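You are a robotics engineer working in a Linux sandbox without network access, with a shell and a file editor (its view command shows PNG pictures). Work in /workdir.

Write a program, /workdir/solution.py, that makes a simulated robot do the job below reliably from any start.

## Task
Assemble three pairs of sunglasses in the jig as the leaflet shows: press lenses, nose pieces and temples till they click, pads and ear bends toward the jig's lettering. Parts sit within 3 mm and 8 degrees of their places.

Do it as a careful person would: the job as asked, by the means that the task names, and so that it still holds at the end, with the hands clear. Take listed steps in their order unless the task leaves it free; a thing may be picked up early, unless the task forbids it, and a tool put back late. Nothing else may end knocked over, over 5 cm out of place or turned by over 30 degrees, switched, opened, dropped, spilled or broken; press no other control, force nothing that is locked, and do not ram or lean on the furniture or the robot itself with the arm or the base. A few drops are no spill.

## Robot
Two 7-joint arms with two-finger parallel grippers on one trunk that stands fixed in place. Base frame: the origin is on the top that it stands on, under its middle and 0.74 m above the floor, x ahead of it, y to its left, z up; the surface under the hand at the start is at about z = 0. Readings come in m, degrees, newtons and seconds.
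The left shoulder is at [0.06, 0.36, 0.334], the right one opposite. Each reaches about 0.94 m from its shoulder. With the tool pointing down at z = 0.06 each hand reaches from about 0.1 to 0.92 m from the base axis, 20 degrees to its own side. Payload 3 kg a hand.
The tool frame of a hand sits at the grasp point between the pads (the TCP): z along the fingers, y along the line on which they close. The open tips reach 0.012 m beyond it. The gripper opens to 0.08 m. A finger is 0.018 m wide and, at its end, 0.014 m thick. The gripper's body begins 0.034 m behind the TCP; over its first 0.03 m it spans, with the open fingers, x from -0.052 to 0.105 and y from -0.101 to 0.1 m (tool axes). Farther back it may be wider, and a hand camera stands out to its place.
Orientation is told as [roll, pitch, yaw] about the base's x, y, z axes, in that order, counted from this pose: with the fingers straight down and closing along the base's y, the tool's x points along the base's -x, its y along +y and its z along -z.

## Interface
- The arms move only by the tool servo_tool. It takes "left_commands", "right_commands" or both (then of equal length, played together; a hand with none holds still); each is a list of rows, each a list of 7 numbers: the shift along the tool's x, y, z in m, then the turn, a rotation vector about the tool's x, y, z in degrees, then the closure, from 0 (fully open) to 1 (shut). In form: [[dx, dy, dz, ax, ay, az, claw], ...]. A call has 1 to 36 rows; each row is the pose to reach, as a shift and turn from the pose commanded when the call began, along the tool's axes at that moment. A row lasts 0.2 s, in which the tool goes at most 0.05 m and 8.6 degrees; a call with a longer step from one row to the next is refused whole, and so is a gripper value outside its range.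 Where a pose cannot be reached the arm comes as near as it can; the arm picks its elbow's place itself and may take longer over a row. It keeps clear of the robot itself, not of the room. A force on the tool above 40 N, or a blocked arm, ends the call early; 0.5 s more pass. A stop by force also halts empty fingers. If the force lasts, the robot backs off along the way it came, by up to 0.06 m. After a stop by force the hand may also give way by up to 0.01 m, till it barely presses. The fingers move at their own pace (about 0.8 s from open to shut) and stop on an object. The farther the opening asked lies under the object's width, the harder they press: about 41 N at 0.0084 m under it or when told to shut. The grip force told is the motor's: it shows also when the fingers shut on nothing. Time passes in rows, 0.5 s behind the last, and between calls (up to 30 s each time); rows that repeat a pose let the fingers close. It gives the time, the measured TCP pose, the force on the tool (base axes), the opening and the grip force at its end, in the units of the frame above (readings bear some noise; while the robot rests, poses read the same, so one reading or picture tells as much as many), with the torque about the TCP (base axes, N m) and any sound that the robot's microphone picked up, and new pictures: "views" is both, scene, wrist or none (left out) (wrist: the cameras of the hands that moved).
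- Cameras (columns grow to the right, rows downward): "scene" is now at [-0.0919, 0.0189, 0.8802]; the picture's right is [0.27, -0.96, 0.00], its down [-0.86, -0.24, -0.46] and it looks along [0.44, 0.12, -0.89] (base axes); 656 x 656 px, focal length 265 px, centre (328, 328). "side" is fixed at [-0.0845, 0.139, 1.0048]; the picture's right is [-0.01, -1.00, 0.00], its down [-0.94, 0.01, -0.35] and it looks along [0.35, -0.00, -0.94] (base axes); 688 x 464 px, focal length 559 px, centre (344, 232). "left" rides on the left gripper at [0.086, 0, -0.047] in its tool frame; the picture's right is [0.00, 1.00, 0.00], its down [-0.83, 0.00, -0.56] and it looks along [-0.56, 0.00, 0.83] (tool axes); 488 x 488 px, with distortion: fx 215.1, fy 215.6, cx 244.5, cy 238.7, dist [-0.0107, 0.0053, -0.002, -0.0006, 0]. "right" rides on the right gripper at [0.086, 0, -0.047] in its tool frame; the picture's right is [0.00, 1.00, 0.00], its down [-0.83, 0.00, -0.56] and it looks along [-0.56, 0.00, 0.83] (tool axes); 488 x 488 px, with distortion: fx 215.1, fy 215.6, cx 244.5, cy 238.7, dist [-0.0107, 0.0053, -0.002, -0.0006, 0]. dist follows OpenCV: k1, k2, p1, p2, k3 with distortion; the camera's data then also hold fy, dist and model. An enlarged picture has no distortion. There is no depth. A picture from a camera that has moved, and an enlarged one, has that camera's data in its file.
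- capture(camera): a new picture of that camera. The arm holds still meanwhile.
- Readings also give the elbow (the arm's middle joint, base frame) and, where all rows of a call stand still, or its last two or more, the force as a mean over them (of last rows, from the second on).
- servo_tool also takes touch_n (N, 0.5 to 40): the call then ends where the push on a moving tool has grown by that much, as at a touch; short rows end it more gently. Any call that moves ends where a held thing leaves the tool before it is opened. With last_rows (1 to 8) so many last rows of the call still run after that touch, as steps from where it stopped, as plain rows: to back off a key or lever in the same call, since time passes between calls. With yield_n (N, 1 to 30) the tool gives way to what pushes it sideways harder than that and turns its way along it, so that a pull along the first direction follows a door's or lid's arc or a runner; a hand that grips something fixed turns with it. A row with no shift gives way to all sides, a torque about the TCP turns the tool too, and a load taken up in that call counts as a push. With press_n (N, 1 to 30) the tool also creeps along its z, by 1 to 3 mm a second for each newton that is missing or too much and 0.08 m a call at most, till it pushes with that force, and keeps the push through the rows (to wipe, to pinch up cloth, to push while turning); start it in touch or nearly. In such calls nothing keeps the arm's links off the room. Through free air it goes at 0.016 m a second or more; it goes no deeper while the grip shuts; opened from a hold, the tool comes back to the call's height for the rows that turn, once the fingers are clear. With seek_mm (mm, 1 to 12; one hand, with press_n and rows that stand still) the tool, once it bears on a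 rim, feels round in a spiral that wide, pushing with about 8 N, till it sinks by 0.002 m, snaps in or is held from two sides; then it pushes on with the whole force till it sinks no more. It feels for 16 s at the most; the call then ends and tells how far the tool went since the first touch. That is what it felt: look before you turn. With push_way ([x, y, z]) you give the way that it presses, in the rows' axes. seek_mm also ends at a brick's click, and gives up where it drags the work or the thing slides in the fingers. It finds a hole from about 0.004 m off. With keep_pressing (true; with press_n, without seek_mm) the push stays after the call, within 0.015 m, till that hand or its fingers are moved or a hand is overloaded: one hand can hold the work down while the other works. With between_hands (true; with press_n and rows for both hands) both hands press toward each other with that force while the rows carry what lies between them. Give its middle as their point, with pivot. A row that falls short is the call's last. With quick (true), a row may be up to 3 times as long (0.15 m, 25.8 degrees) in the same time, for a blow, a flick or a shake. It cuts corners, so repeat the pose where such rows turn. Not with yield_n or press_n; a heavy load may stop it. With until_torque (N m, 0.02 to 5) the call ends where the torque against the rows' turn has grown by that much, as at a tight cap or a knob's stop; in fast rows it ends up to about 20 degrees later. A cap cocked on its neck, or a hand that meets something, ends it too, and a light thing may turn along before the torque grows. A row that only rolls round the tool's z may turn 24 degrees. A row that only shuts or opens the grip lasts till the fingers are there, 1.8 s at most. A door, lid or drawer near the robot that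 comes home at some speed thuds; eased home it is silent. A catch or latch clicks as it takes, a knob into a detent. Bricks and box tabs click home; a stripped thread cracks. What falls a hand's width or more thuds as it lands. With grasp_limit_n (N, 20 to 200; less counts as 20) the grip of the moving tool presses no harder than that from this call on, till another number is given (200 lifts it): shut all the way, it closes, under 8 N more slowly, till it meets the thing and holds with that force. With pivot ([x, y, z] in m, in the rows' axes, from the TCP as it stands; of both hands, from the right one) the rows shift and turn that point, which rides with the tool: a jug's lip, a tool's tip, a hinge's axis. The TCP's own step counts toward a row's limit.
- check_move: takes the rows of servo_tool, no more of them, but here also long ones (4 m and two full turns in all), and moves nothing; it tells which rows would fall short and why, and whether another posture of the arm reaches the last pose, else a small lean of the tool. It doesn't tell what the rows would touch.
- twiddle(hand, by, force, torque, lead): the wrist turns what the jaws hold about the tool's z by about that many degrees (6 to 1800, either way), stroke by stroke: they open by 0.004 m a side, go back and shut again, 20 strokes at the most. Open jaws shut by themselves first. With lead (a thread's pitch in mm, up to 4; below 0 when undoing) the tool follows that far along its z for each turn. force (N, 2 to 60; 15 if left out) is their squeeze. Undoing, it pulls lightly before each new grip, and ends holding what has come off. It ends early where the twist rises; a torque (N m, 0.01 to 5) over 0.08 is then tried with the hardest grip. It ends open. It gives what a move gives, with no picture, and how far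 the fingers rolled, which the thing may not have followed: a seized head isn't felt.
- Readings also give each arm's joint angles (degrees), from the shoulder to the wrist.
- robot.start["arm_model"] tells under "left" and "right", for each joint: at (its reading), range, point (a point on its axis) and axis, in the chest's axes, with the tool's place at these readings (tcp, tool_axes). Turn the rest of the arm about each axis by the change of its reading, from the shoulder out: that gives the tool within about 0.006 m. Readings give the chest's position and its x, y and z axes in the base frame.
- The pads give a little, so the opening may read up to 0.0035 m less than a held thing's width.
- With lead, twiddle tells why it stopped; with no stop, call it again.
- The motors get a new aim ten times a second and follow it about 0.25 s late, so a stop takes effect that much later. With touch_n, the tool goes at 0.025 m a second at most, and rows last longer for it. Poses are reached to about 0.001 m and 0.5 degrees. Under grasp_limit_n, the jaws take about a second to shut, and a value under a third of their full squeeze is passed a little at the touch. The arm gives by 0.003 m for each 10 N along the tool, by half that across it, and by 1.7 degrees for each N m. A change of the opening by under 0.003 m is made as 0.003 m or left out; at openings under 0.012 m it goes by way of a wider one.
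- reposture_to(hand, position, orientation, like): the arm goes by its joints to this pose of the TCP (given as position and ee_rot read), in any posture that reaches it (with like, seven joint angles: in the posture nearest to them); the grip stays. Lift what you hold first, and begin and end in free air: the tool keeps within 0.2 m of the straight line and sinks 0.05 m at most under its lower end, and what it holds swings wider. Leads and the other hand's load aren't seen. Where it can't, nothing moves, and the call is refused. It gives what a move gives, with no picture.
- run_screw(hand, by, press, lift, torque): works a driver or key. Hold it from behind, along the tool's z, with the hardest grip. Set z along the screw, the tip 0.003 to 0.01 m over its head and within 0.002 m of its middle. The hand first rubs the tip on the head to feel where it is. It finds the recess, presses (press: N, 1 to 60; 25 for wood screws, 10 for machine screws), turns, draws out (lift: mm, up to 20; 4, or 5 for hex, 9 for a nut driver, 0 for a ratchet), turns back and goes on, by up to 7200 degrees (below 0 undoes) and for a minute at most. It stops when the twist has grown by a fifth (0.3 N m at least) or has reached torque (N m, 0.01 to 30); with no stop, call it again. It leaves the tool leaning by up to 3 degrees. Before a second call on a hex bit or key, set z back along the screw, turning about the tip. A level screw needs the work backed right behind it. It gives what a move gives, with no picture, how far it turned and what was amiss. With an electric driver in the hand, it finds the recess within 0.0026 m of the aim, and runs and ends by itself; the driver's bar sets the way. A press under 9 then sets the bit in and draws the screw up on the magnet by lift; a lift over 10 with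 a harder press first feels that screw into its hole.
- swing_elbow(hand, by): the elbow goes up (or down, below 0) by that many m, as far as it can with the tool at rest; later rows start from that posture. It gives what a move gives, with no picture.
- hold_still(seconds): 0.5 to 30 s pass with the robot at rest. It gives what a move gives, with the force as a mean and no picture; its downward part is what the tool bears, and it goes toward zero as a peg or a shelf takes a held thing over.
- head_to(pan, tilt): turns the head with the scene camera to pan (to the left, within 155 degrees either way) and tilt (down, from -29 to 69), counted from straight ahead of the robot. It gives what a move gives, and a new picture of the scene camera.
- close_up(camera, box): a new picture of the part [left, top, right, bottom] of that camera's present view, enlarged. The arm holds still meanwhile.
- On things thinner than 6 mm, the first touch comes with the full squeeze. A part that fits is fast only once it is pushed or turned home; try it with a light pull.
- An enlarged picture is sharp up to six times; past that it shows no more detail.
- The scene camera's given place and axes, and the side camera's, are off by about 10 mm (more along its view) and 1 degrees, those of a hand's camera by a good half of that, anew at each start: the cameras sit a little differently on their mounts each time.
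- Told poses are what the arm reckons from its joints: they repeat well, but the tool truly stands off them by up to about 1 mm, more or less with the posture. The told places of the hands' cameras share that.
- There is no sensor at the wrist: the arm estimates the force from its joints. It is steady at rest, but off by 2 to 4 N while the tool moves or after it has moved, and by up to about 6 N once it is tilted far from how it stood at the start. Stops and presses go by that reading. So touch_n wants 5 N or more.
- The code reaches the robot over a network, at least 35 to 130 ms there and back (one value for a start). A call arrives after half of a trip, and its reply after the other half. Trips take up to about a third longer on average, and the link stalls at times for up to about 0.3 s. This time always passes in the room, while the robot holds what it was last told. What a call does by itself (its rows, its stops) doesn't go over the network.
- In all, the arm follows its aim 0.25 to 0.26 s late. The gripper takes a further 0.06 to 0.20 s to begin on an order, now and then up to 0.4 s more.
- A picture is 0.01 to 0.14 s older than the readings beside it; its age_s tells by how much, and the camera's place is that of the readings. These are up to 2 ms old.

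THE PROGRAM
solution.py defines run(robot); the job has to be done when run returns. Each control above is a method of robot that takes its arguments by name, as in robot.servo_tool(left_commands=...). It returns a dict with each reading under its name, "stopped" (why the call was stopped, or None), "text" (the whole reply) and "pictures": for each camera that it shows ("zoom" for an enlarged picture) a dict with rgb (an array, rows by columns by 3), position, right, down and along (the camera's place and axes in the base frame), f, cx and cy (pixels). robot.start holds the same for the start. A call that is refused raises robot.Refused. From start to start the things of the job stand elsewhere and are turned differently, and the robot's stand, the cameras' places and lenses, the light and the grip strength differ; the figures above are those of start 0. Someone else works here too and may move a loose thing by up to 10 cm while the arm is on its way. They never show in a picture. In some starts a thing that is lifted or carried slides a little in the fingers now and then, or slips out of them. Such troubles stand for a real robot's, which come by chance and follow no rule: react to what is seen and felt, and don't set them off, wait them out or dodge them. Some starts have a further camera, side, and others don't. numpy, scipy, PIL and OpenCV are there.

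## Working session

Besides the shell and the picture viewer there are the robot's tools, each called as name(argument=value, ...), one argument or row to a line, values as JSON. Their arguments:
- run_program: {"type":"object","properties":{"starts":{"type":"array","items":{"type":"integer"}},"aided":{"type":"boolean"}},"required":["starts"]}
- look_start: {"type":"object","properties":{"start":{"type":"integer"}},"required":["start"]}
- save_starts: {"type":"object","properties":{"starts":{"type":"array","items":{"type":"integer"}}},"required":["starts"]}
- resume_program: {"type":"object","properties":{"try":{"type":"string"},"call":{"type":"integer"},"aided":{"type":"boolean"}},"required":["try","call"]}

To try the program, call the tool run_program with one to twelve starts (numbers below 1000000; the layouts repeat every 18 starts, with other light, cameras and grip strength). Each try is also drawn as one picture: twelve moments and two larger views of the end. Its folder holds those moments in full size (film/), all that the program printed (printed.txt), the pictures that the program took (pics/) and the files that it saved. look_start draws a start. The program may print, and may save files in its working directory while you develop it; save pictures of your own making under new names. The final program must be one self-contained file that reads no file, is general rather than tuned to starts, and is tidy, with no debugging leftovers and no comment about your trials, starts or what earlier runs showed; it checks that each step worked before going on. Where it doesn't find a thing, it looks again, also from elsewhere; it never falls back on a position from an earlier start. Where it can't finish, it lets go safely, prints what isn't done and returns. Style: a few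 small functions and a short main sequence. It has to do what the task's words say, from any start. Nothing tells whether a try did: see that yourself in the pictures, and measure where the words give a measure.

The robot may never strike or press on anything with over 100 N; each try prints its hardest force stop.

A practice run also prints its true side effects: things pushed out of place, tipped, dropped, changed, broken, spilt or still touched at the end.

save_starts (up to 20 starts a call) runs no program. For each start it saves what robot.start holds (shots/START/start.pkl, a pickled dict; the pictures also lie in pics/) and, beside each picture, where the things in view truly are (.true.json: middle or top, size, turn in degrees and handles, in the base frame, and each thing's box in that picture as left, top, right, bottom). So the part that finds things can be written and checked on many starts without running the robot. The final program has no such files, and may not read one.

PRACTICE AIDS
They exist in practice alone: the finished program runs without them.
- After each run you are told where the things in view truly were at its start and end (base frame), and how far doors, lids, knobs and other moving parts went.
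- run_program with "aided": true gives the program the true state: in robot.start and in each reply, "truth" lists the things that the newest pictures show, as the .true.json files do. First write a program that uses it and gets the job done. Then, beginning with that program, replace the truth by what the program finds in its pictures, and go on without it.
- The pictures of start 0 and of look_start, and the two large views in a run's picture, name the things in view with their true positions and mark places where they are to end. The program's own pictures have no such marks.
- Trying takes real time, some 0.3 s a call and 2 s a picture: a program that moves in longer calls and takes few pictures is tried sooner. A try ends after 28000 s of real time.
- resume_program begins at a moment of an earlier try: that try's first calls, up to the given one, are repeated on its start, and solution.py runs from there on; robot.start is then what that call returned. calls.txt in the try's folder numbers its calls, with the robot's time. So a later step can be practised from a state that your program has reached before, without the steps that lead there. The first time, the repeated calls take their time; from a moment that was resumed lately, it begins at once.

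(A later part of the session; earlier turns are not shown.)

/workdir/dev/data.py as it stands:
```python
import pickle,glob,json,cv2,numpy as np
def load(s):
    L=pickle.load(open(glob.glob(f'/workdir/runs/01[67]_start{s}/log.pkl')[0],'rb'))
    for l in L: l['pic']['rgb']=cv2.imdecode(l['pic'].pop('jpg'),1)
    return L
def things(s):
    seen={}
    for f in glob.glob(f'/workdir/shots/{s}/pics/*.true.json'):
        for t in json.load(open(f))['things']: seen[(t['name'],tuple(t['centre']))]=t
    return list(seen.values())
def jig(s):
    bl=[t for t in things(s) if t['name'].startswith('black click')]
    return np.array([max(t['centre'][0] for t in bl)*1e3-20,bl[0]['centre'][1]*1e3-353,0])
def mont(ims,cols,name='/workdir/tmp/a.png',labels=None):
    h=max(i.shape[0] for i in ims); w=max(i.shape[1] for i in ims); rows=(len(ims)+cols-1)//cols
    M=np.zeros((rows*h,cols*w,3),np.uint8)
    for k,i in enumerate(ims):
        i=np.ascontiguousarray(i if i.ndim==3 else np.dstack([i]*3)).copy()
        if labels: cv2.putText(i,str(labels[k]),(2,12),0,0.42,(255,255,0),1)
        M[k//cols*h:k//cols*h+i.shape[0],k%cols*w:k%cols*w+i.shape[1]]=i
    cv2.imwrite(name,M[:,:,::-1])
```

```bash
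cd /workdir && sed -n 1,62p runs/039_start103/log.txt | grep -E "fit|CALIB|repos" | cut -c1-190; sed -n 1160,1175p runs/039_start103/log.txt | cut -c1-200; sed -n 1120,1130p runs/039_start103/log.txt | cut -c1-200
```

```text
   3    11    1    . repos l  [349.8 359.9 700. ] [0 0 0] F [ 0 -1  1] w80.1 q[  0 -31   0  92   0 119   0]  
   4    13    1    . repos r  [ 556.8 -185.4  629.9] [-1  0  0] F [ 0 -2  1] w80.1 q[ 20   2   0  71  -1 107  19]  
   5    16    1    . repos r  [ 350.2 -360.2  699.9] [0 0 0] F [ 0 -1  1] w80.1 q[  0 -31   0  92   0 119   0]  
   6    18    1    . repos l  [471.1 100.  472.4] [ 0 34  0] F [-1  0  1] w80.1 q[ 22   7   4  88  15 116  28]  
   7    18    2   fit STATION [1] [369.9 224.8  -3. ][ 0.9  0.4 -0.2] d [-0.1 -2.7 -2.   0.9  0.4 -0.2] sup 0.34
   7    18    3   fit STATION [1] [370.4 225.8  -8.6][ -1.   -0.2 180. ] d [-0.4 -1.3 -7.6 -1.  -0.2 -0. ] sup 0.12
   7    18    3   fit STATION [1] [441.5 224.6  -3.5][ 0.8  0.3 -0.4] d [-0.5 -2.9 -2.5  0.8  0.3 -0.4] sup 0.20
   8    22    3    . repos l  [470.6 -99.8 472.3] [ 0 34  0] F [0 0 1] w80.1 q[ 37  35   5  48  22 122  49]  
   9    22    5   fit STATION [2] [371.3 226.9  -1.1][ 0.6  0.1 -0.3] d [ 1.3 -0.6 -0.1  0.6  0.1 -0.3] sup 0.32
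   9    22    5   fit STATION [2] [372.3 223.4   0.3][ -0.3  -0.8 179.9] d [ 1.7  1.1  1.3 -0.3 -0.8 -0.1] sup 0.10
   9    22    5   fit STATION [2] [443.2 226.6  -1.1][ 0.7 -0.  -0.5] d [ 1.2 -0.9 -0.1  0.7 -0.  -0.5] sup 0.17
   9    22    6   fit SHEET [1, 2] [536.7  99.4  -6.1][0.8 0.4 1.3] d [22.2 15.  -0.  -0.1 -0.   1.4] sup 0.17
   9    22    6   fit SHEET [1, 2] [536.5 103.5  -6.1][0.9 0.4 1.1] d [ 22.  -15.9  -0.   -0.   -0.    1.3] sup 0.17
   9    22    6   fit SHEET [1, 2] [534.8 216.5  -4.3][0.8 0.4 0.8] d [19.9 62.2  0.1 -0.1 -0.   1. ] sup 0.34
   9    22    6   fit SHEET [1, 2] [534.5 220.4  -4.3][0.7 0.4 0.7] d [19.7 31.1 -0.  -0.2 -0.1  0.9] sup 0.10
   9    22    7   fit SHEET [1, 2] [534.6 220.4  -4.3][0.7 0.3 0.7] d [19.7 -4.  -0.  -0.2 -0.1  0.9] sup 0.11
   9    22    7   fit SHEET [1, 2] [534.6 220.8  -4.3][0.8 0.4 0.8] d [ 19.7 -38.5  -0.1  -0.1  -0.    1. ] sup 0.09
   9    22    7   fit SHEET [1, 2] [533.8 263.1  -3.6][0.9 0.3 1. ] d [ 18.8 -31.2  -0.   -0.   -0.1   1.1] sup 0.12
   9    22    7   fit SHEET [1, 2] [532.5 346.   -2.4][0.9 0.3 0.9] d [17.3 16.7 -0.  -0.  -0.1  1. ] sup 0.17
   9    22    7   fit SHEET [1, 2] [532.6 346.3  -2.3][0.9 0.4 0.7] d [ 17.3 -18.    0.   -0.   -0.    0.9] sup 0.17
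   9    22    8   fit SHEET [1, 2] [536.8  86.9  -6.3][0.8 0.4 1.1] d [-2.6  2.5  0.  -0.1 -0.   1.3] sup 0.09
   9    22    8   fit SHEET [1, 2] [536.6 102.4  -6.1][0.8 0.4 1.1] d [ -2.9 -16.9  -0.   -0.   -0.1   1.2] sup 0.23
   9    22    8   fit SHEET [1, 2] [536.6 102.5  -6.1][0.8 0.4 1. ] d [ -2.9 -51.8  -0.1  -0.1  -0.    1.2] sup 0.19
   9    22    8   fit SHEET [1, 2] [534.5 220.2  -4.2][0.7 0.3 0.7] d [-5.3 30.9  0.  -0.2 -0.1  0.8] sup 0.11
   9    22    9   fit SHEET [1, 2] [534.5 220.2  -4.3][0.6 0.3 0.7] d [-5.3 -4.2  0.  -0.2 -0.1  0.8] sup 0.11
   9    22    9   fit SHEET [1, 2] [534.5 220.5  -4.2][0.7 0.3 0.7] d [ -5.3 -38.9   0.   -0.2  -0.1   0.9] sup 0.10
   9    22    9   fit SHEET [1, 2] [533.7 263.2  -3.6][0.8 0.4 0.9] d [ -6.3 -31.1  -0.   -0.   -0.1   1.1] sup 0.11
   9    22    9   fit SHEET [1, 2] [532.5 346.2  -2.4][0.9 0.3 0.8] d [-7.7 16.8 -0.   0.  -0.1  1. ] sup 0.18
   9    22    9   fit SHEET [1, 2] [532.5 346.   -2.3][0.9 0.3 0.9] d [ -7.8 -18.4   0.    0.1  -0.1   1.1] sup 0.18
  10    31   10    . repos l  [539.5   0.3 386.9] [-18  14 -41] F [ 0 -2  0] w80.1 q[27 18  5 85 15 93 -8]  
  11    33   10    . repos l  [527.8 149.  288.6] [-10  -2 -84] F [0 0 0] w80.1 q[ 19   1   3 122   8  65 -65]  
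  12    35   10    . repos l  [425.  280.7 191.5] [   0    0 -135] F [0 0 0] w80.1 q[  13  -16   -1  160    0   36 -123]  
  13    35   10   fit JIG [3] [ -9.8 -11.5  -0.1][-0.3  0.5  0.6] d [ -9.8 -11.5  -0.1  -0.3   0.5   0.6] sup 0.71
  14    38   10    . repos l  [424.7 169.7 191.7] [  0   0 135] F [0 1 0] w80.1 q[  46  -10  -19  153   -5   36 -194]  
  15    38   11   fit JIG [4] [-11.6   0.7   0.1][0.4 0.6 0.5] d [-11.6   0.7   0.1   0.4   0.6   0.5] sup 0.68
  16    41   11    . repos l  [401.6 190.9 195.9] [  -3   -5 -150] F [1 0 1] w80.1 q[  37  -13  -12  155    0   43 -124]  
  17    44   11    . repos l  [377.7 209.4 200.2] [-11   4 -75] F [1 0 0] w80.1 q[ 30 -16  -6 156   3  51 -53]  
  18    46   11    . repos l  [351.6 225.7 205.8] [ 0 17  0] F [ 0 -1  1] w80.1 q[ 21 -19   1 157   7  58  17]  
  19    46   11   fit JIG [5] [ 1.9 -2.6 -2.4][0.5 0.  0.4] d [ 1.9 -2.6 -2.4  0.5  0.   0.4] sup 0.71
  20    48   11    . repos l  [315.1 169.3 191.4] [ 0  0 45] F [0 0 0] w80.1 q[ 36 -27   0 169   0  38  82]  
  21    48   11   fit JIG [6] [-0.7  2.9 -0.3][0.7 0.2 0.6] d [-0.7  2.9 -0.3  0.7  0.2  0.6] sup 0.75
  22    51   11    . repos l  [344.6 226.1 182.4] [-4  3  0] F [-2 -1 -1] w80.1 q[ 22 -25   2 170  10  37  15]  
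  23    54   11    . repos l  [363.6 286.2 172.9] [ -9  -5 -45] F [ 1 -1 -1] w80.1 q[  8 -23   3 170  20  36 -50]  
  24    56   11    . repos l  [369.9 350.2 164.6] [  0 -15 -90] F [-1  0 -1] w80.1 q[  -7  -22    5  170   30   36 -117]  
  25    56   12   fit JIG [7] [ -3.4 -13.5   2.7][-0.4  0.2  0.5] d [ -3.4 -13.5   2.7  -0.4   0.2   0.5] sup 0.69
  26    58   12    . repos l  [448.2 224.3 192. ] [   0    0 -180] F [0 0 0] w80.1 q[  19  -10    0  153    0   37 -160]  
  27    58   12   fit JIG [8] [-12.8  -6.2   0.2][-0.1  0.7  0.6] d [-12.8  -6.2   0.2  -0.1   0.7   0.6] sup 0.68
  29    60   12   fit fingers [9] [-375.1 -225.8   -0.4][-0.4 -0.1 -0.4] d [ 0.8  0.6 -5.7 -0.2  0.4  0.7] sup 0.67
  30    62   12 CALIB left [0.72, -4.3, -3.52, 0.53, -0.46, 0.13] [364.5 220.5  -0.8][0.  0.  0.1] [151.8 150.  132. ]
 841  1568  278    . servo l  [297.6 287.1 178.8] [ 0 21  0] F [0 0 0] w22.1   
 842  1569  278    . servo l  [297.6 287.1 178.7] [ 0 21  0] F [0 0 0] w0.0   
 842  1569  278 DONE cream temple [-64.   66.5  25.4][ 0.  0. -0.]
 842  1569  278 WORK red temple red (8, -66.5, 25.4)
 842  1569  278  plan red temple left cost 0.5 open 22 pick [-101.1  343.4  119.4][  0.3 -17.1  90.4]
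 843  1571  279    . repos l  [296.9 286.9 229.8] [ 0 21  0] F [0 0 0] w0.0 q[ 13 -34   1 165   5  70  11]  
 844  1573  279    . repos l  [410.5 275.1 238.1] [-28   3  12] F [-2 -2 -1] w0.0 q[  6 -26  -1 162  39  46 -11]  
 845  1574  279    . repos l  [481.3 397.  233.8] [-36 -12  42] F [-2 -1  0] w0.0 q[ -2 -18  -3 160  74  22 -34]  
 846  1576  279    . repos l  [415.2 540.3 194.5] [-26 -20  71] F [0 2 0] w0.0 q[-12 -10  -2 158 106  -2 -54]  
 847  1577  279    . repos l  [264.2 562.9 158.7] [  0 -17  90] F [0 1 0] w0.0 q[-15  -3  -8 156 140 -26 -77]  
 848  1579  279    . servo l  [264.3 562.9 158.7] [  0 -17  90] F [0 1 0] w22.1   
 849  1579  279    pic 166 l
 849  1579  279   fit red temple [166] [-96.7 335.5  12.7][  0.4  -2.9 -90.2] d [-0.4  4.9  0.2  0.7  0.1 -0.7] sup 0.93
 849  1579  279 PRINT Trying again: a red temple is no longer where it was.
 850  1580  279    . servo l  [264.5 562.3 178.6] [  0 -17  90] F [1 0 0] w22.1   
 851  1582  279    . repos l  [385.6 612.9 232.9] [-31 -19  95] F [-1  2  0] w22.1 q[-18 -14  -5 156 107  -7 -43]  
 817  1525  276    . servo l  [298.4 153.7 177.2] [-1 11  0] F [-1 -1  0] w0.0   
 817  1525  276 DONE cream temple [-64.  -66.5  25.4][ 0.  0. -0.]
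 817  1525  276 WORK cream temple cream (-64, 66.5, 25.4)
 817  1525  276  plan cream temple left cost 0.5 open 22 pick [ 99.1 343.9 119.6][  0.3  17.1 -90.4]
 818  1528  276    . repos l  [443.  327.7 171.2] [  4   6 -44] F [ 0  0 -1] w0.0 q[  7 -10  -1 157 -12  35 -28]  
 819  1530  276    . repos l  [464.2 563.3 158.9] [  0  17 -90] F [2 1 0] w0.0 q[-17   0  -9 149 -35  27 -85]  
 820  1531  276    . servo l  [464.3 563.1 158.9] [  0  17 -90] F [2 1 0] w22.1   
 821  1531  276    pic 162 l
 821  1531  276   fit cream temple [162] [ 99.5 338.4  12.4][ -0.3  -2.4 -90.2] d [-3.  -0.  -0.2 -0.5  0.5  0.3] sup 0.43
 822  1532  276    . servo l  [465.7 565.6 159. ] [  0  18 -90] F [0 1 1] w22.1   
 823  1534  276    . servo l {'touch_n': 8} [466.  565.4 137. ] [  0  18 -90] F [0 0 1] w22.1   
```

```bash
cd /workdir && awk '$1+0>=165 && $1+0<=275' runs/039_start103/log.txt | grep -v "pic " | cut -c1-190 | grep -v "\. servo" | head -70
```

```text
 165   330  126    REFUSED reposture_to it found no way there; nothing moved {'position': array([0. , 0.7, 0.1]), 'like': array([ -19.4,    4.2,  -76.3,  163.7,  -77.8,   14.4, -125.8])}
 167   340  126    . repos l  [ 52.1 683.  123.4] [ -22    2 -147] F [0 2 0] w80.1 q[  10   16 -109  160 -120   -8 -122]  
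 168   341  126    . repos l  [ 15.  621.7 212.8] [-14 -10 179] F [ 0  1 -1] w80.1 q[  39   27 -143  158 -158  -29 -124]  
 169   343  126    . repos l  [169.6 587.2 154.2] [ -2  -1 139] F [-1  0  0] w80.1 q[  40   11 -112  154 -160  -29 -130]  
 170   345  126    . repos l  [165.1 596.1 106.9] [ -2  -3 139] F [-1  1  1] w80.1 q[   3   15  -78  155 -144  -22 -148]  
 171   347  126    . repos l  [168.9 584.7  54. ] [  0   0 139] F [0 0 0] w80.1 q[ -37   18  -39  155 -136  -16 -158]  
 173   348  126   fit black front [57] [-196.6  365.5    1.3][ -0.6  -0.1 -41.1] d [-0.2 -0.   0.2 -0.3  0.  -0.2] sup 0.33
 180   362  126 PRINT Trying again: the fingers missed a black front.
 181   364  126 WORK black front black (72, 0, 13)
 182   367  129    . repos l  [169.4 584.1  99.9] [  0   0 139] F [-1  0  1] w52.5 q[ -15   12  -57  153 -153  -23 -137]  
 183   369  129    . repos l  [276.1 626.4 201.6] [-10  17 172] F [ 0  0 -1] w52.5 q[ -35   -6  -28  146 -157  -26  -89]  
 184   371  129    . repos l  [336.1 640.9 360.3] [  -9   38 -157] F [-1  2  0] w52.5 q[ -54  -23   -1  138 -159  -29  -44]  
 185   373  129    . repos l  [273.4 371.1 155.7] [ -7  -2 107] F [0 0 0] w52.5 q[ -50  -18   42  163 -159  -26 -101]  
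 186   375  129    . repos l  [399.4 436.9 177.5] [ -10   28 -172] F [-1  0  0] w52.5 q[ -55  -17   31  162 -119   -6  -71]  
 187   377  129    . repos l  [389.6 612.8 210.5] [ 21  30 -71] F [0 1 0] w52.5 q[-59 -16  19 161 -76  14 -44]  
 188   378  129    . repos l  [249.3 700.1 199. ] [20  9 14] F [ 0  0 -1] w52.5 q[-66 -16   9 160 -35  33 -15]  
 189   380  129    . repos l  [168.1 658.9 177.1] [ 0 17 90] F [0 0 0] w52.5 q[-69 -15  -4 159   5  52  14]  
 191   383  129    . repos l  [151.4 655.3 166. ] [-14   8  44] F [ 0 -1  0] w52.5 q[-71 -16  -5 162   9  48 -38]  
 192   385  129    . repos l  [132.8 650.3 154.3] [-13  -8   1] F [-1 -1  0] w52.5 q[-76 -17  -5 166  13  43 -90]  
 193   387  129    . repos l  [111.3 644.3 144.1] [  0 -15 -45] F [-1  0  0] w52.5 q[ -80  -18   -4  169   16   39 -143]  
 194   387  133   sight black front [58, 59] 0.33 0.32 0.32 0.31 0.31 0.31 0.27 0.26 0.24 0.21 [-195.5  361.7    1.3][ -0.4  -0.  -41.1] TRUE d[ 0.2 -0.9  0.9] tilt 0
 194   387  134  plan black front left cost 0.0 open 52 pick [-195.4  361.8   14.4][ -0.4  -0.  -41.1]
 195   393  134    . repos l  [111.6 694.8 127.3] [ -4   6 -40] F [ 0 -1  0] w52.5 q[ -68   -9  -14  166  -22   25 -101]  
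 196   395  134    . repos l  [162.1 714.  106.1] [  5  15 -38] F [0 0 1] w52.5 q[-63   0 -17 162 -60  12 -60]  
 197   397  134    . repos l  [198.8 689.   96.3] [ 12  12 -39] F [0 0 1] w52.5 q[-25   4 -53 161 -84   2 -34]  
 198   398  134    . repos l  [210.1 654.2 107.2] [ 14   9 -41] F [ 0  1 -1] w52.5 q[  12   10  -88  160 -109   -8   -6]  
 199   400  134    . repos l  [200.4 622.2 145.9] [ 14   6 -42] F [-1  0  0] w52.5 q[  44   16 -119  159 -132  -20   19]  
 200   402  134    . repos l  [172.7 598.2 200.6] [ 12   4 -40] F [0 0 0] w52.5 q[  73   21 -147  157 -155  -30   44]  
 201   404  134    . repos l  [170.3 583.8 153.4] [  2   1 -41] F [0 0 0] w52.5 q[  44   11 -114  154 -160  -29   51]  
 202   405  134    . repos l  [166.4 592.1 106.6] [  2   3 -41] F [0 0 1] w52.5 q[   4   15  -78  155 -145  -23   33]  
 203   407  134    . repos l  [170.1 581.   54. ] [  0   0 -41] F [-1  0  1] w52.5 q[ -32   18  -44  156 -131  -16   16]  
 204   407  134   fit black front [60] [-197.4  363.3    0.3][ -0.3   0.2 -43.7] d [-2.5 -0.1 -0.9  0.2  0.2 -2.7] sup 0.31
 211   422  134 PRINT Trying again: the fingers missed a black front.
 212   423  134 WORK black front black (72, 0, 13)
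 213   426  136    . repos l  [166.8 590.5 117.3] [  1   2 -44] F [ 0 -1 -1] w52.3 q[  10   14  -82  155 -150  -24   36]  
 214   428  136    . repos l  [169.  585.6 154.2] [  2   2 -44] F [-1 -1 -1] w52.3 q[  40   13 -112  155 -155  -30   42]  
 215   430  136    . repos l  [222.1 508.9 129. ] [  3  -6 -96] F [0 1 1] w52.3 q[  19    4  -74  156 -160  -28   10]  
 216   432  136    . repos l  [265.8 442.3 142.2] [  11    0 -149] F [-1 -1 -1] w52.3 q[   3   -4  -42  158 -161  -28  -25]  
 217   434  136    . repos l  [284.3 395.2 160.9] [  3   9 158] F [-1  0  0] w52.3 q[ -25  -10    1  161 -160  -26  -63]  
 218   436  136    . repos l  [273.5 371.1 155.8] [ -7  -2 106] F [0 0 1] w52.3 q[ -50  -18   42  163 -158  -26 -103]  
 219   437  136    . repos l  [399.2 436.3 177. ] [ -10   28 -171] F [0 0 0] w52.3 q[ -53  -17   29  162 -118   -6  -72]  
 220   439  136    . repos l  [388.4 610.5 210.3] [ 21  31 -71] F [0 0 1] w52.3 q[-58 -16  18 161 -76  14 -44]  
 221   441  136    . repos l  [249.4 697.5 199.6] [20  9 14] F [0 0 0] w52.3 q[-62 -16   6 160 -37  34 -14]  
 222   442  136    . repos l  [168.8 655.1 177.3] [ 0 17 90] F [-1 -1  0] w52.3 q[-68 -16  -4 159   5  53  14]  
 224   445  136    . repos l  [151.6 651.9 165.8] [-14   8  44] F [-1 -2 -1] w52.3 q[-70 -17  -6 163   8  48 -38]  
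 225   447  136    . repos l  [133.5 646.5 154.9] [-13  -8   1] F [ 0 -1  0] w52.3 q[-76 -18  -4 166  13  44 -90]  
 226   449  136    . repos l  [112.8 640.7 143.8] [  0 -15 -45] F [-1  0  0] w52.3 q[ -80  -18   -4  170   16   39 -142]  
 227   449  140   sight black front [61, 62] 0.35 0.34 0.34 0.34 0.33 0.31 0.29 0.28 0.26 0.24 [-196.6  359.8    1.4][ -0.4  -0.3 -44.1] TRUE d[ 0.1 -1.8  0.9] tilt 0
 227   449  140  plan black front left cost 4.0 open 15 pick [-164.3  408.9   13.9][ -0.5  -0.2 -29.7]
 228   455  141    . repos l  [201.6 628.4  52.8] [  0   0 -30] F [ 0 -2  1] w52.3 q[ -40    7  -14  170   27    4 -111]  
 230   458  141   fit black front [63] [-194.9  360.5   -0.1][ -0.4  -0.  -44.2] d [ 0.7  1.7 -1.3 -0.   0.3 -0.1] sup 0.61
 235   469  141   put [60.9 57.6 34.7][ 0.  -0.  14.4] goal [72.  0. 13.][-0.  0. -0.]
 236   471  141    . repos l  [213.5 642.1  86.8] [  0  -1 -30] F [-1  0  0] w4.9 q[-33  -2 -30 170  -1  11 -92]  
 237   473  141    . repos l  [205.8 635.7 102.1] [  0   0 -30] F [0 0 0] w4.9 q[-12 -11 -60 170 -33  18 -69]  
 238   474  141    . repos l  [203.6 630.3 230.6] [  0   0 -30] F [0 0 0] w4.9 q[-33 -41 -33 168 -27  52 -72]  
 239   476  141    . repos l  [374.2 497.1 159.7] [-1  0 -8] F [-2 -1  0] w4.9 q[ -9 -16 -17 166  -8  30 -26]  
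 240   478  141    . repos l  [426.5 277.   73.6] [ 0  0 14] F [0 0 0] w4.9 q[  8   7   4 160  -2  13  28]  
 241   478  141   fit JIG [64] [ 0.   0.9 -0.5][-0.   0.2 -0. ] d [ 0.   0.9 -0.5 -0.   0.2 -0. ] sup 0.74
 242   478  142   fit black front [65] [71.1 -0.4 58.2][ 0.7 -0.8 -0.7] d [-0.6 -0.3 -1.5  0.8 -0.9 -0.4] sup 0.49
 242   478  142   fit black front [65] [70.1 -0.2 58.8][ 0.4 -0.6 -1.2] d [-1.6 -0.1 -0.9  0.5 -0.8 -0.9] sup 0.53
 242   478  142  HOLD black front [-0.6  0.4 -0.8  0.6  1.1 -0.4]
 245   485  142  GAP black front 4.0
 247   487  142   fit JIG [66] [ 0.   0.9 -0.6][-0.   0.2 -0. ] d [ 0.   0.9 -0.6 -0.   0.2 -0. ] sup 0.72
 248   487  142   fit black front [67] [71.3  0.7 59.5][-0.   0.1 -0.2] d [-0.7  0.2  0.3 -0.1  0.1  0. ] sup 0.52
 248   487  142   fit black front [67] [72.3  0.1 59.4][-1.1  1.4 -1.7] d [ 0.3 -0.5  0.2 -1.1  1.4 -1.5] sup 0.42
 248   487  142  HOLD black front [-0.6 -0.3  0.2 -0.1 -0.1  0. ]
 251   494  142  GAP black front 4.4
 253   496  143   fit JIG [68] [ 0.1  0.7 -0.6][-0.   0.1 -0. ] d [ 0.1  0.7 -0.6 -0.   0.1 -0. ] sup 0.76
 254   496  143   fit black front [69] [72.6  0.9 59.5][-0.5  1.7  1.2] d [ 0.6 -0.1  0.1 -0.4  1.4  0.8] sup 0.39
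 254   496  143   fit black front [69] [71.9  0.6 60.4][-0.8  1.8 -0.6] d [-0.1 -0.4  1.  -0.7  1.6 -0.9] sup 0.48
```

```bash
cd /workdir && cat dev/tools.py; cat tmp/v.py; cat dev/ed.py; grep -h "fit fingers" runs/039_*/log.txt runs/038_*/log.txt | cut -c17-150 | sed 's/\[.*\] d/ d/'
```

```text
import sys; sys.path.insert(0,'/workdir/dev')
import pickle,time,glob,numpy as np,cv2
import sol; from sol import *
import data; from data import mont
np.set_printoptions(suppress=True,linewidth=170,precision=2)
def told(p): 
    u,_,vt=np.linalg.svd(np.array([p['right'],p['down'],p['along']]).T); return frame(np.array(p['position'])*1e3,u@vt)
def pic(l,e=np.eye(4)):
    p=l['pic']; return Picture(p['rgb'],told(p)@e,p['f'],np.array([p['cx'],p['cy']])-.5)
def draw(P,items,sc=1,count=1500):
    im=cv2.resize(P.image,None,fx=sc,fy=sc,interpolation=cv2.INTER_CUBIC if sc>=1 else cv2.INTER_AREA)
    for it in items:
        shape,pose=it[:2]; col=it[2] if len(it)>2 else (0,255,255)
        pts,_=seen_outline(shape,pose,P,count); q=np.round((P.project(apply(pose,pts))+.5)*sc-.5).astype(int)
        im[q[:,1],q[:,0]]=col
    return im
def show(T): return '%s %s'%(place(T).round(1),Rotation.from_matrix(T[:3,:3]).as_euler('xyz',degrees=True).round(1))
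def stations(s,D=None):
    M=pickle.load(open('/workdir/tmp/M.pkl','rb')); D=D or data.load(s); out=[]
    for dy in(-330,-110,110,330):
        ls=[l for l in D if l['tag']==f'tile{dy}']
        if ls:
            P=stitch([pic(l,M[s,ls[0]['hand']][0]) for l in ls]); P.tool=ls[0]['T']; out.append(P)
    return out
def ortho(P,x0,x1,y0,y1,z,res,o=(0,0),step=20):
    gx=np.arange(x1,x0,-res)-res/2; gy=np.arange(y1,y0,-res)-res/2
    X=np.stack([*np.meshgrid(gx+o[0],gy+o[1],indexing='ij'),np.full((len(gx),len(gy)),z)],-1)
    im=cv2.remap(P.image,P.project(X).astype(np.float32),None,cv2.INTER_LINEAR); ov=im.copy()
    if not step: return im
    for x in range(int(np.ceil(x0/step))*step,int(x1)+1,step): t=int((x1-x)/res); cv2.line(ov,(0,t),(9999,t),(0,255,255)); cv2.putText(im,str(x),(0,t-1),0,.35,(255,255,255))
    for y in range(int(np.ceil(y0/step))*step,int(y1)+1,step): t=int((y1-y)/res); cv2.line(ov,(t,0),(t,9999),(0,255,255)); cv2.putText(im,str(y),(t+1,10),0,.35,(255,255,255))
    return cv2.addWeighted(im,.8,ov,.2,0)
def stitch(tiles):
    """One picture from enlarged parts of the same view."""
    focal = tiles[0].focal
    boxes = [(-.5 - tile.centre, np.array(tile.image.shape[1::-1]) - .5 - tile.centre) for tile in tiles]
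    corners = np.array([np.array(pair) * focal / tile.focal for pair, tile in zip(boxes, tiles)])
    centre, size = -corners[:, 0].min(0) - .5, np.ptp(corners, axis=(0, 1)).round().astype(int)
    image = np.zeros((size[1], size[0], 3), np.uint8)
    for tile in tiles:
        scale = focal / tile.focal
        mapping = np.c_[np.eye(2) * scale, centre - tile.centre * scale]
        cv2.warpAffine(tile.image, mapping, tuple(size), image, borderMode=cv2.BORDER_TRANSPARENT)
    return Picture(image, tiles[0].camera, focal, centre, tiles[0].grey, tiles[0].blockers)



# ---- replay of logged runs
class _Rob:
    def __init__(s,start): s.start=start
def rundir(r): return glob.glob(f'/workdir/runs/{r}*')[0] if '/' not in r else r
def state(r,n=None):
    d=rundir(r); ns=sorted(int(f.split('/')[-1][:-4]) for f in glob.glob(d+'/s/*.pkl')); n=max(k for k in ns if n is None or k<=n)
    S=pickle.load(open(f'{d}/s/{n}.pkl','rb')); c=Cell(_Rob(pickle.load(open(d+'/start.pkl','rb')))); c.leaflet=S.get('leaflet',shift(160)); c.set_jig(S['jig'])
    c.arm=next((a for a in c.arms if a.name==S['arm']),None)
    for a,(a.mount,a.grey,a.claw,a.aim,a.joints) in zip(c.arms,S['arms']): a.pose=a.aim
    for name,pose,m,seat,tries in S['parts']:
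        p=Part(KIND[name],pose,m); p.tries=tries; c.parts.append(p)
        p.seat=seat and next(s for step in STEPS for s in step if s.kind is p.kind and (s.colour,s.place[1])==(seat[0],seat[1][1]))
    return c
KIND={k.name:k for k in KINDS}
def lpic(r,i):
    D=pickle.load(open(f'{rundir(r)}/p/{i}.pkl','rb')); bl=[]
    for t,T in D['blockers']: s=Shape.__new__(Shape); s.triangles=t; bl.append((s,T))
    P=Picture(np.ascontiguousarray(cv2.imdecode(D['png'],1)[:,:,::-1]),D['camera'],D['focal'],D['centre'],D['grey'],bl); P.tool=D['tool']; P.hand=D['hand']; P.truth=D['truth']; P.id=i; return P
def stream(f):
    out=[]
    try:
        with open(f,'rb') as h:
            while True: out.append(pickle.load(h))
    except (EOFError,FileNotFoundError): return out
def annotated(r,i,sc=1):
    P=lpic(r,i); d=rundir(r); items=[]
    for name,ids,g,T,a in stream(d+'/fits.pkl'):
        if i in ids and (name in KIND or name=='JIG'): items.append((KIND[name].shape if name in KIND else JIG,T))
    S=[(KIND[name].shape,f[0][1]) for name,ids,f in stream(d+'/sight.pkl') if i in ids and f and f[0][0]>.1]
    if any(i in ids for _,ids,_ in stream(d+'/sight.pkl')): items=S
    return draw(P,items,sc,300)
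import sys; sys.path.insert(0,'/workdir/dev')
from tools import *
r=sys.argv[1]; ids=list(map(int,sys.argv[2:])); sc=1 if len(ids)<=6 else .7
mont([annotated(r,i,sc) for i in ids],min(len(ids),3 if len(ids)<=6 else 4),labels=ids)
def sub(f,a,b,n=1):
    import glob
    f=glob.glob(f'/workdir/src/{f}*')[0] if '/' not in f else f
    s=open(f).read(); assert a in s,(f,a); open(f,'w').write(s.replace(a,b,n))
def between(f,a,b,new):
    import glob
    f=glob.glob(f'/workdir/src/{f}*')[0] if '/' not in f else f
    s=open(f).read(); i=s.index(a); j=s.index(b,i+1) if b else len(s); open(f,'w').write(s[:i]+new+s[j:])
  fit fingers  d [-0.6  0.4  0.5 -0.1 -0.  -0.2] sup 0.60
  fit fingers  d [-0.7 -0.1 -0.1  0.   0.1  0. ] sup 0.62
  fit fingers  d [ 0.8  0.6 -5.7 -0.2  0.4  0.7] sup 0.67
  fit fingers  d [0.7 0.9 1.7 0.2 0.1 0.5] sup 0.65
  fit fingers  d [-0.4 -0.4 -0.1  0.1 -0.2 -0. ] sup 0.66
  fit fingers  d [-0.7 -0.1  1.1  0.  -0.3  0.1] sup 0.63
  fit fingers  d [-0.9 -0.2 -0.1 -0.1  0.  -0. ] sup 0.68
  fit fingers  d [-1.1  0.4  0.8  0.1  0.2  0.1] sup 0.64
  fit fingers  d [ 0.1  0.1  0.1  0.  -0.   0.3] sup 0.63
  fit fingers  d [-0.7  0.1  0.6 -0.1 -0.1  0.3] sup 0.69
  fit fingers  d [ 0.8  0.3 -1.9 -0.1  0.4  0.2] sup 0.62
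  fit fingers  d [-1.   0.8  2.6  0.1 -0.1  0.4] sup 0.64
  fit fingers  d [-0.6  0.1  0.1  0.1  0.2  0. ] sup 0.62
  fit fingers  d [-0.1  0.1  0.7  0.3 -0.   0.5] sup 0.56
  fit fingers  d [-0.2 -0.9 -0.5  0.1  0.3  0.3] sup 0.59
  fit fingers  d [-0.7  0.5 -0.6  0.1  0.2  0.3] sup 0.62
  fit fingers  d [-0.6 -0.2 -0.6  0.  -0.1 -0.1] sup 0.68
  fit fingers  d [-1.  -0.1  0.1 -0.   0.  -0.1] sup 0.70
  fit fingers  d [-0.3  0.3  0.6 -0.1  0.1  0.1] sup 0.60
  fit fingers  d [-0.7 -0.8  1.2  0.1 -0.  -0.1] sup 0.64
  fit fingers  d [-1.2  0.9  0.5  0.  -0.2  0.2] sup 0.66
  fit fingers  d [-0.5 -0.4 -1.   0.1  0.6  0.1] sup 0.62
  fit fingers  d [-0.2  0.1 -0.5 -0.  -0.3 -0.3] sup 0.63
  fit fingers  d [-0.5 -0.2  1.3 -0.  -0.  -0.1] sup 0.60
  fit fingers  d [ 0.4  0.5  0.4 -0.1  0.1 -0.1] sup 0.61
  fit fingers  d [-0.9 -0.4  1.   0.2  0.5  0.3] sup 0.61
  fit fingers  d [-0.2 -0.9  1.4 -0.1 -0.3 -0.3] sup 0.66
  fit fingers  d [ 0.   0.3  0.4 -0.   0.5 -0. ] sup 0.64
  fit fingers  d [-0.4 -0.1  1.4 -0.   0.3 -0.3] sup 0.58
  fit fingers  d [-0.9  0.1  0.8 -0.1  0.   0. ] sup 0.72
  fit fingers  d [-0.9  0.1 -0.2  0.2 -0.2 -0. ] sup 0.56
  fit fingers  d [-1.1 -0.9  2.5 -0.1 -0.4 -0.4] sup 0.63
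  fit fingers  d [-0.9  0.4  0.  -0.  -0.5 -0.2] sup 0.65
  fit fingers  d [-0.3  0.3  1.5 -0.2  0.1 -0. ] sup 0.66
  fit fingers  d [-1.1  0.2 -0.3  0.1  0.1 -0. ] sup 0.68
  fit fingers  d [-0.5  0.1  0.8  0.1  0.1 -0.3] sup 0.69
  fit fingers  d [ 0.  -0.7  0.9  0.   0.2 -0.2] sup 0.63
  fit fingers  d [ 0.2 -0.1  0.2 -0.1  0.1 -0.1] sup 0.65
  fit fingers  d [-0.7 -0.3 -0.2 -0.1  0.2 -0.5] sup 0.56
  fit fingers  d [-1.1  0.8  1.2  0.1  0.   0.3] sup 0.71
  fit fingers  d [-0.4 -0.8 -0.5  0.1  0.4 -0.1] sup 0.63
  fit fingers  d [-0.6 -0.9 -0.9  0.1  0.4 -0.6] sup 0.62
  fit fingers  d [-0.5 -0.6 -0.6  0.1  0.3 -0.1] sup 0.63
  fit fingers  d [-0.1  0.5  1.3  0.  -0.  -0.1] sup 0.70
  fit fingers  d [-0.8  0.6 -0.3 -0.1 -0.2 -0. ] sup 0.68
  fit fingers  d [-0.1 -0.6 -0.3  0.1 -0.  -0.2] sup 0.64
  fit fingers  d [-1.2 -0.9 -0.7  0.2  0.2 -0.2] sup 0.64
  fit fingers  d [-1.1  0.5  1.1  0.  -0.1  0.1] sup 0.68
```

```bash
cd /workdir && awk '($1+0>=171 && $1+0<=181) || ($1+0>=203 && $1+0<=212)' runs/039_start103/log.txt | cut -c1-190; python tmp/v.py 039_start103 9 57 60
```

```text
 171   347  126    . repos l  [168.9 584.7  54. ] [  0   0 139] F [0 0 0] w80.1 q[ -37   18  -39  155 -136  -16 -158]  
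 172   348  126    . servo l  [168.9 584.7  53.9] [  0   0 139] F [0 0 0] w52.0   
 173   348  126    pic 57 l
 173   348  126   fit black front [57] [-196.6  365.5    1.3][ -0.6  -0.1 -41.1] d [-0.2 -0.   0.2 -0.3  0.  -0.2] sup 0.33
 174   349  126    . servo l  [168.9 584.7  53.9] [  0   0 139] F [0 0 0] w52.0   
 175   351  126    . servo l {'touch_n': 8} [169.4 584.7  31.7] [  1   0 139] F [0 0 0] w52.0   
 176   355  126    . servo l {'touch_n': 6} [169.1 584.6  13.7] [  1   0 139] F [ 0 -1  0] w52.0   
 177   358  126    . servo l {'grasp_limit_n': 22} [169.1 584.6  13.6] [  1   0 139] F [ 0 -1  0] w17.4   
 178   359  126    . servo l  [169.1 584.6  13.5] [  1   0 139] F [0 0 0] w17.7   
 179   360  126    . servo l  [169.1 584.6  13.4] [  1   0 139] F [ 0  0 -1] w52.5   
 180   362  126    . servo l  [169.1 584.7  53.8] [  1   0 139] F [ 0 -1  0] w52.5   
 180   362  126 PRINT Trying again: the fingers missed a black front.
 181   364  126    . servo l  [169.1 584.6  73.9] [  0   0 139] F [ 0  0 -1] w52.5   
 181   364  126 WORK black front black (72, 0, 13)
 203   407  134    . repos l  [170.1 581.   54. ] [  0   0 -41] F [-1  0  1] w52.5 q[ -32   18  -44  156 -131  -16   16]  
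 204   407  134    pic 60 l
 204   407  134   fit black front [60] [-197.4  363.3    0.3][ -0.3   0.2 -43.7] d [-2.5 -0.1 -0.9  0.2  0.2 -2.7] sup 0.31
 205   408  134    . servo l  [168.5 582.8  53.9] [  0   0 -44] F [ 0 -1  1] w52.5   
 206   410  134    . servo l {'touch_n': 8} [168.7 582.1  30.7] [  0   0 -44] F [-1 -1  0] w52.5   
 207   414  134    . servo l {'touch_n': 6} [168.1 582.5  13.1] [  0   0 -44] F [-1  0  0] w52.5   
 208   417  134    . servo l {'grasp_limit_n': 22} [168.  582.6  13.3] [  0   0 -44] F [-1  0  2] w17.7   
 209   418  134    . servo l  [168.  582.5  13.2] [  0   0 -44] F [-1  0  0] w17.4   
 210   420  134    . servo l  [168.  582.5  13.2] [  0   0 -44] F [-1  0  0] w52.3   
 211   422  134    . servo l  [168.3 582.3  54.3] [  0   0 -44] F [-1 -1 -1] w52.3   
 211   422  134 PRINT Trying again: the fingers missed a black front.
 212   423  134    . servo l  [168.4 582.5  74. ] [  0   0 -44] F [-1  0  0] w52.3   
 212   423  134 WORK black front black (72, 0, 13)
```

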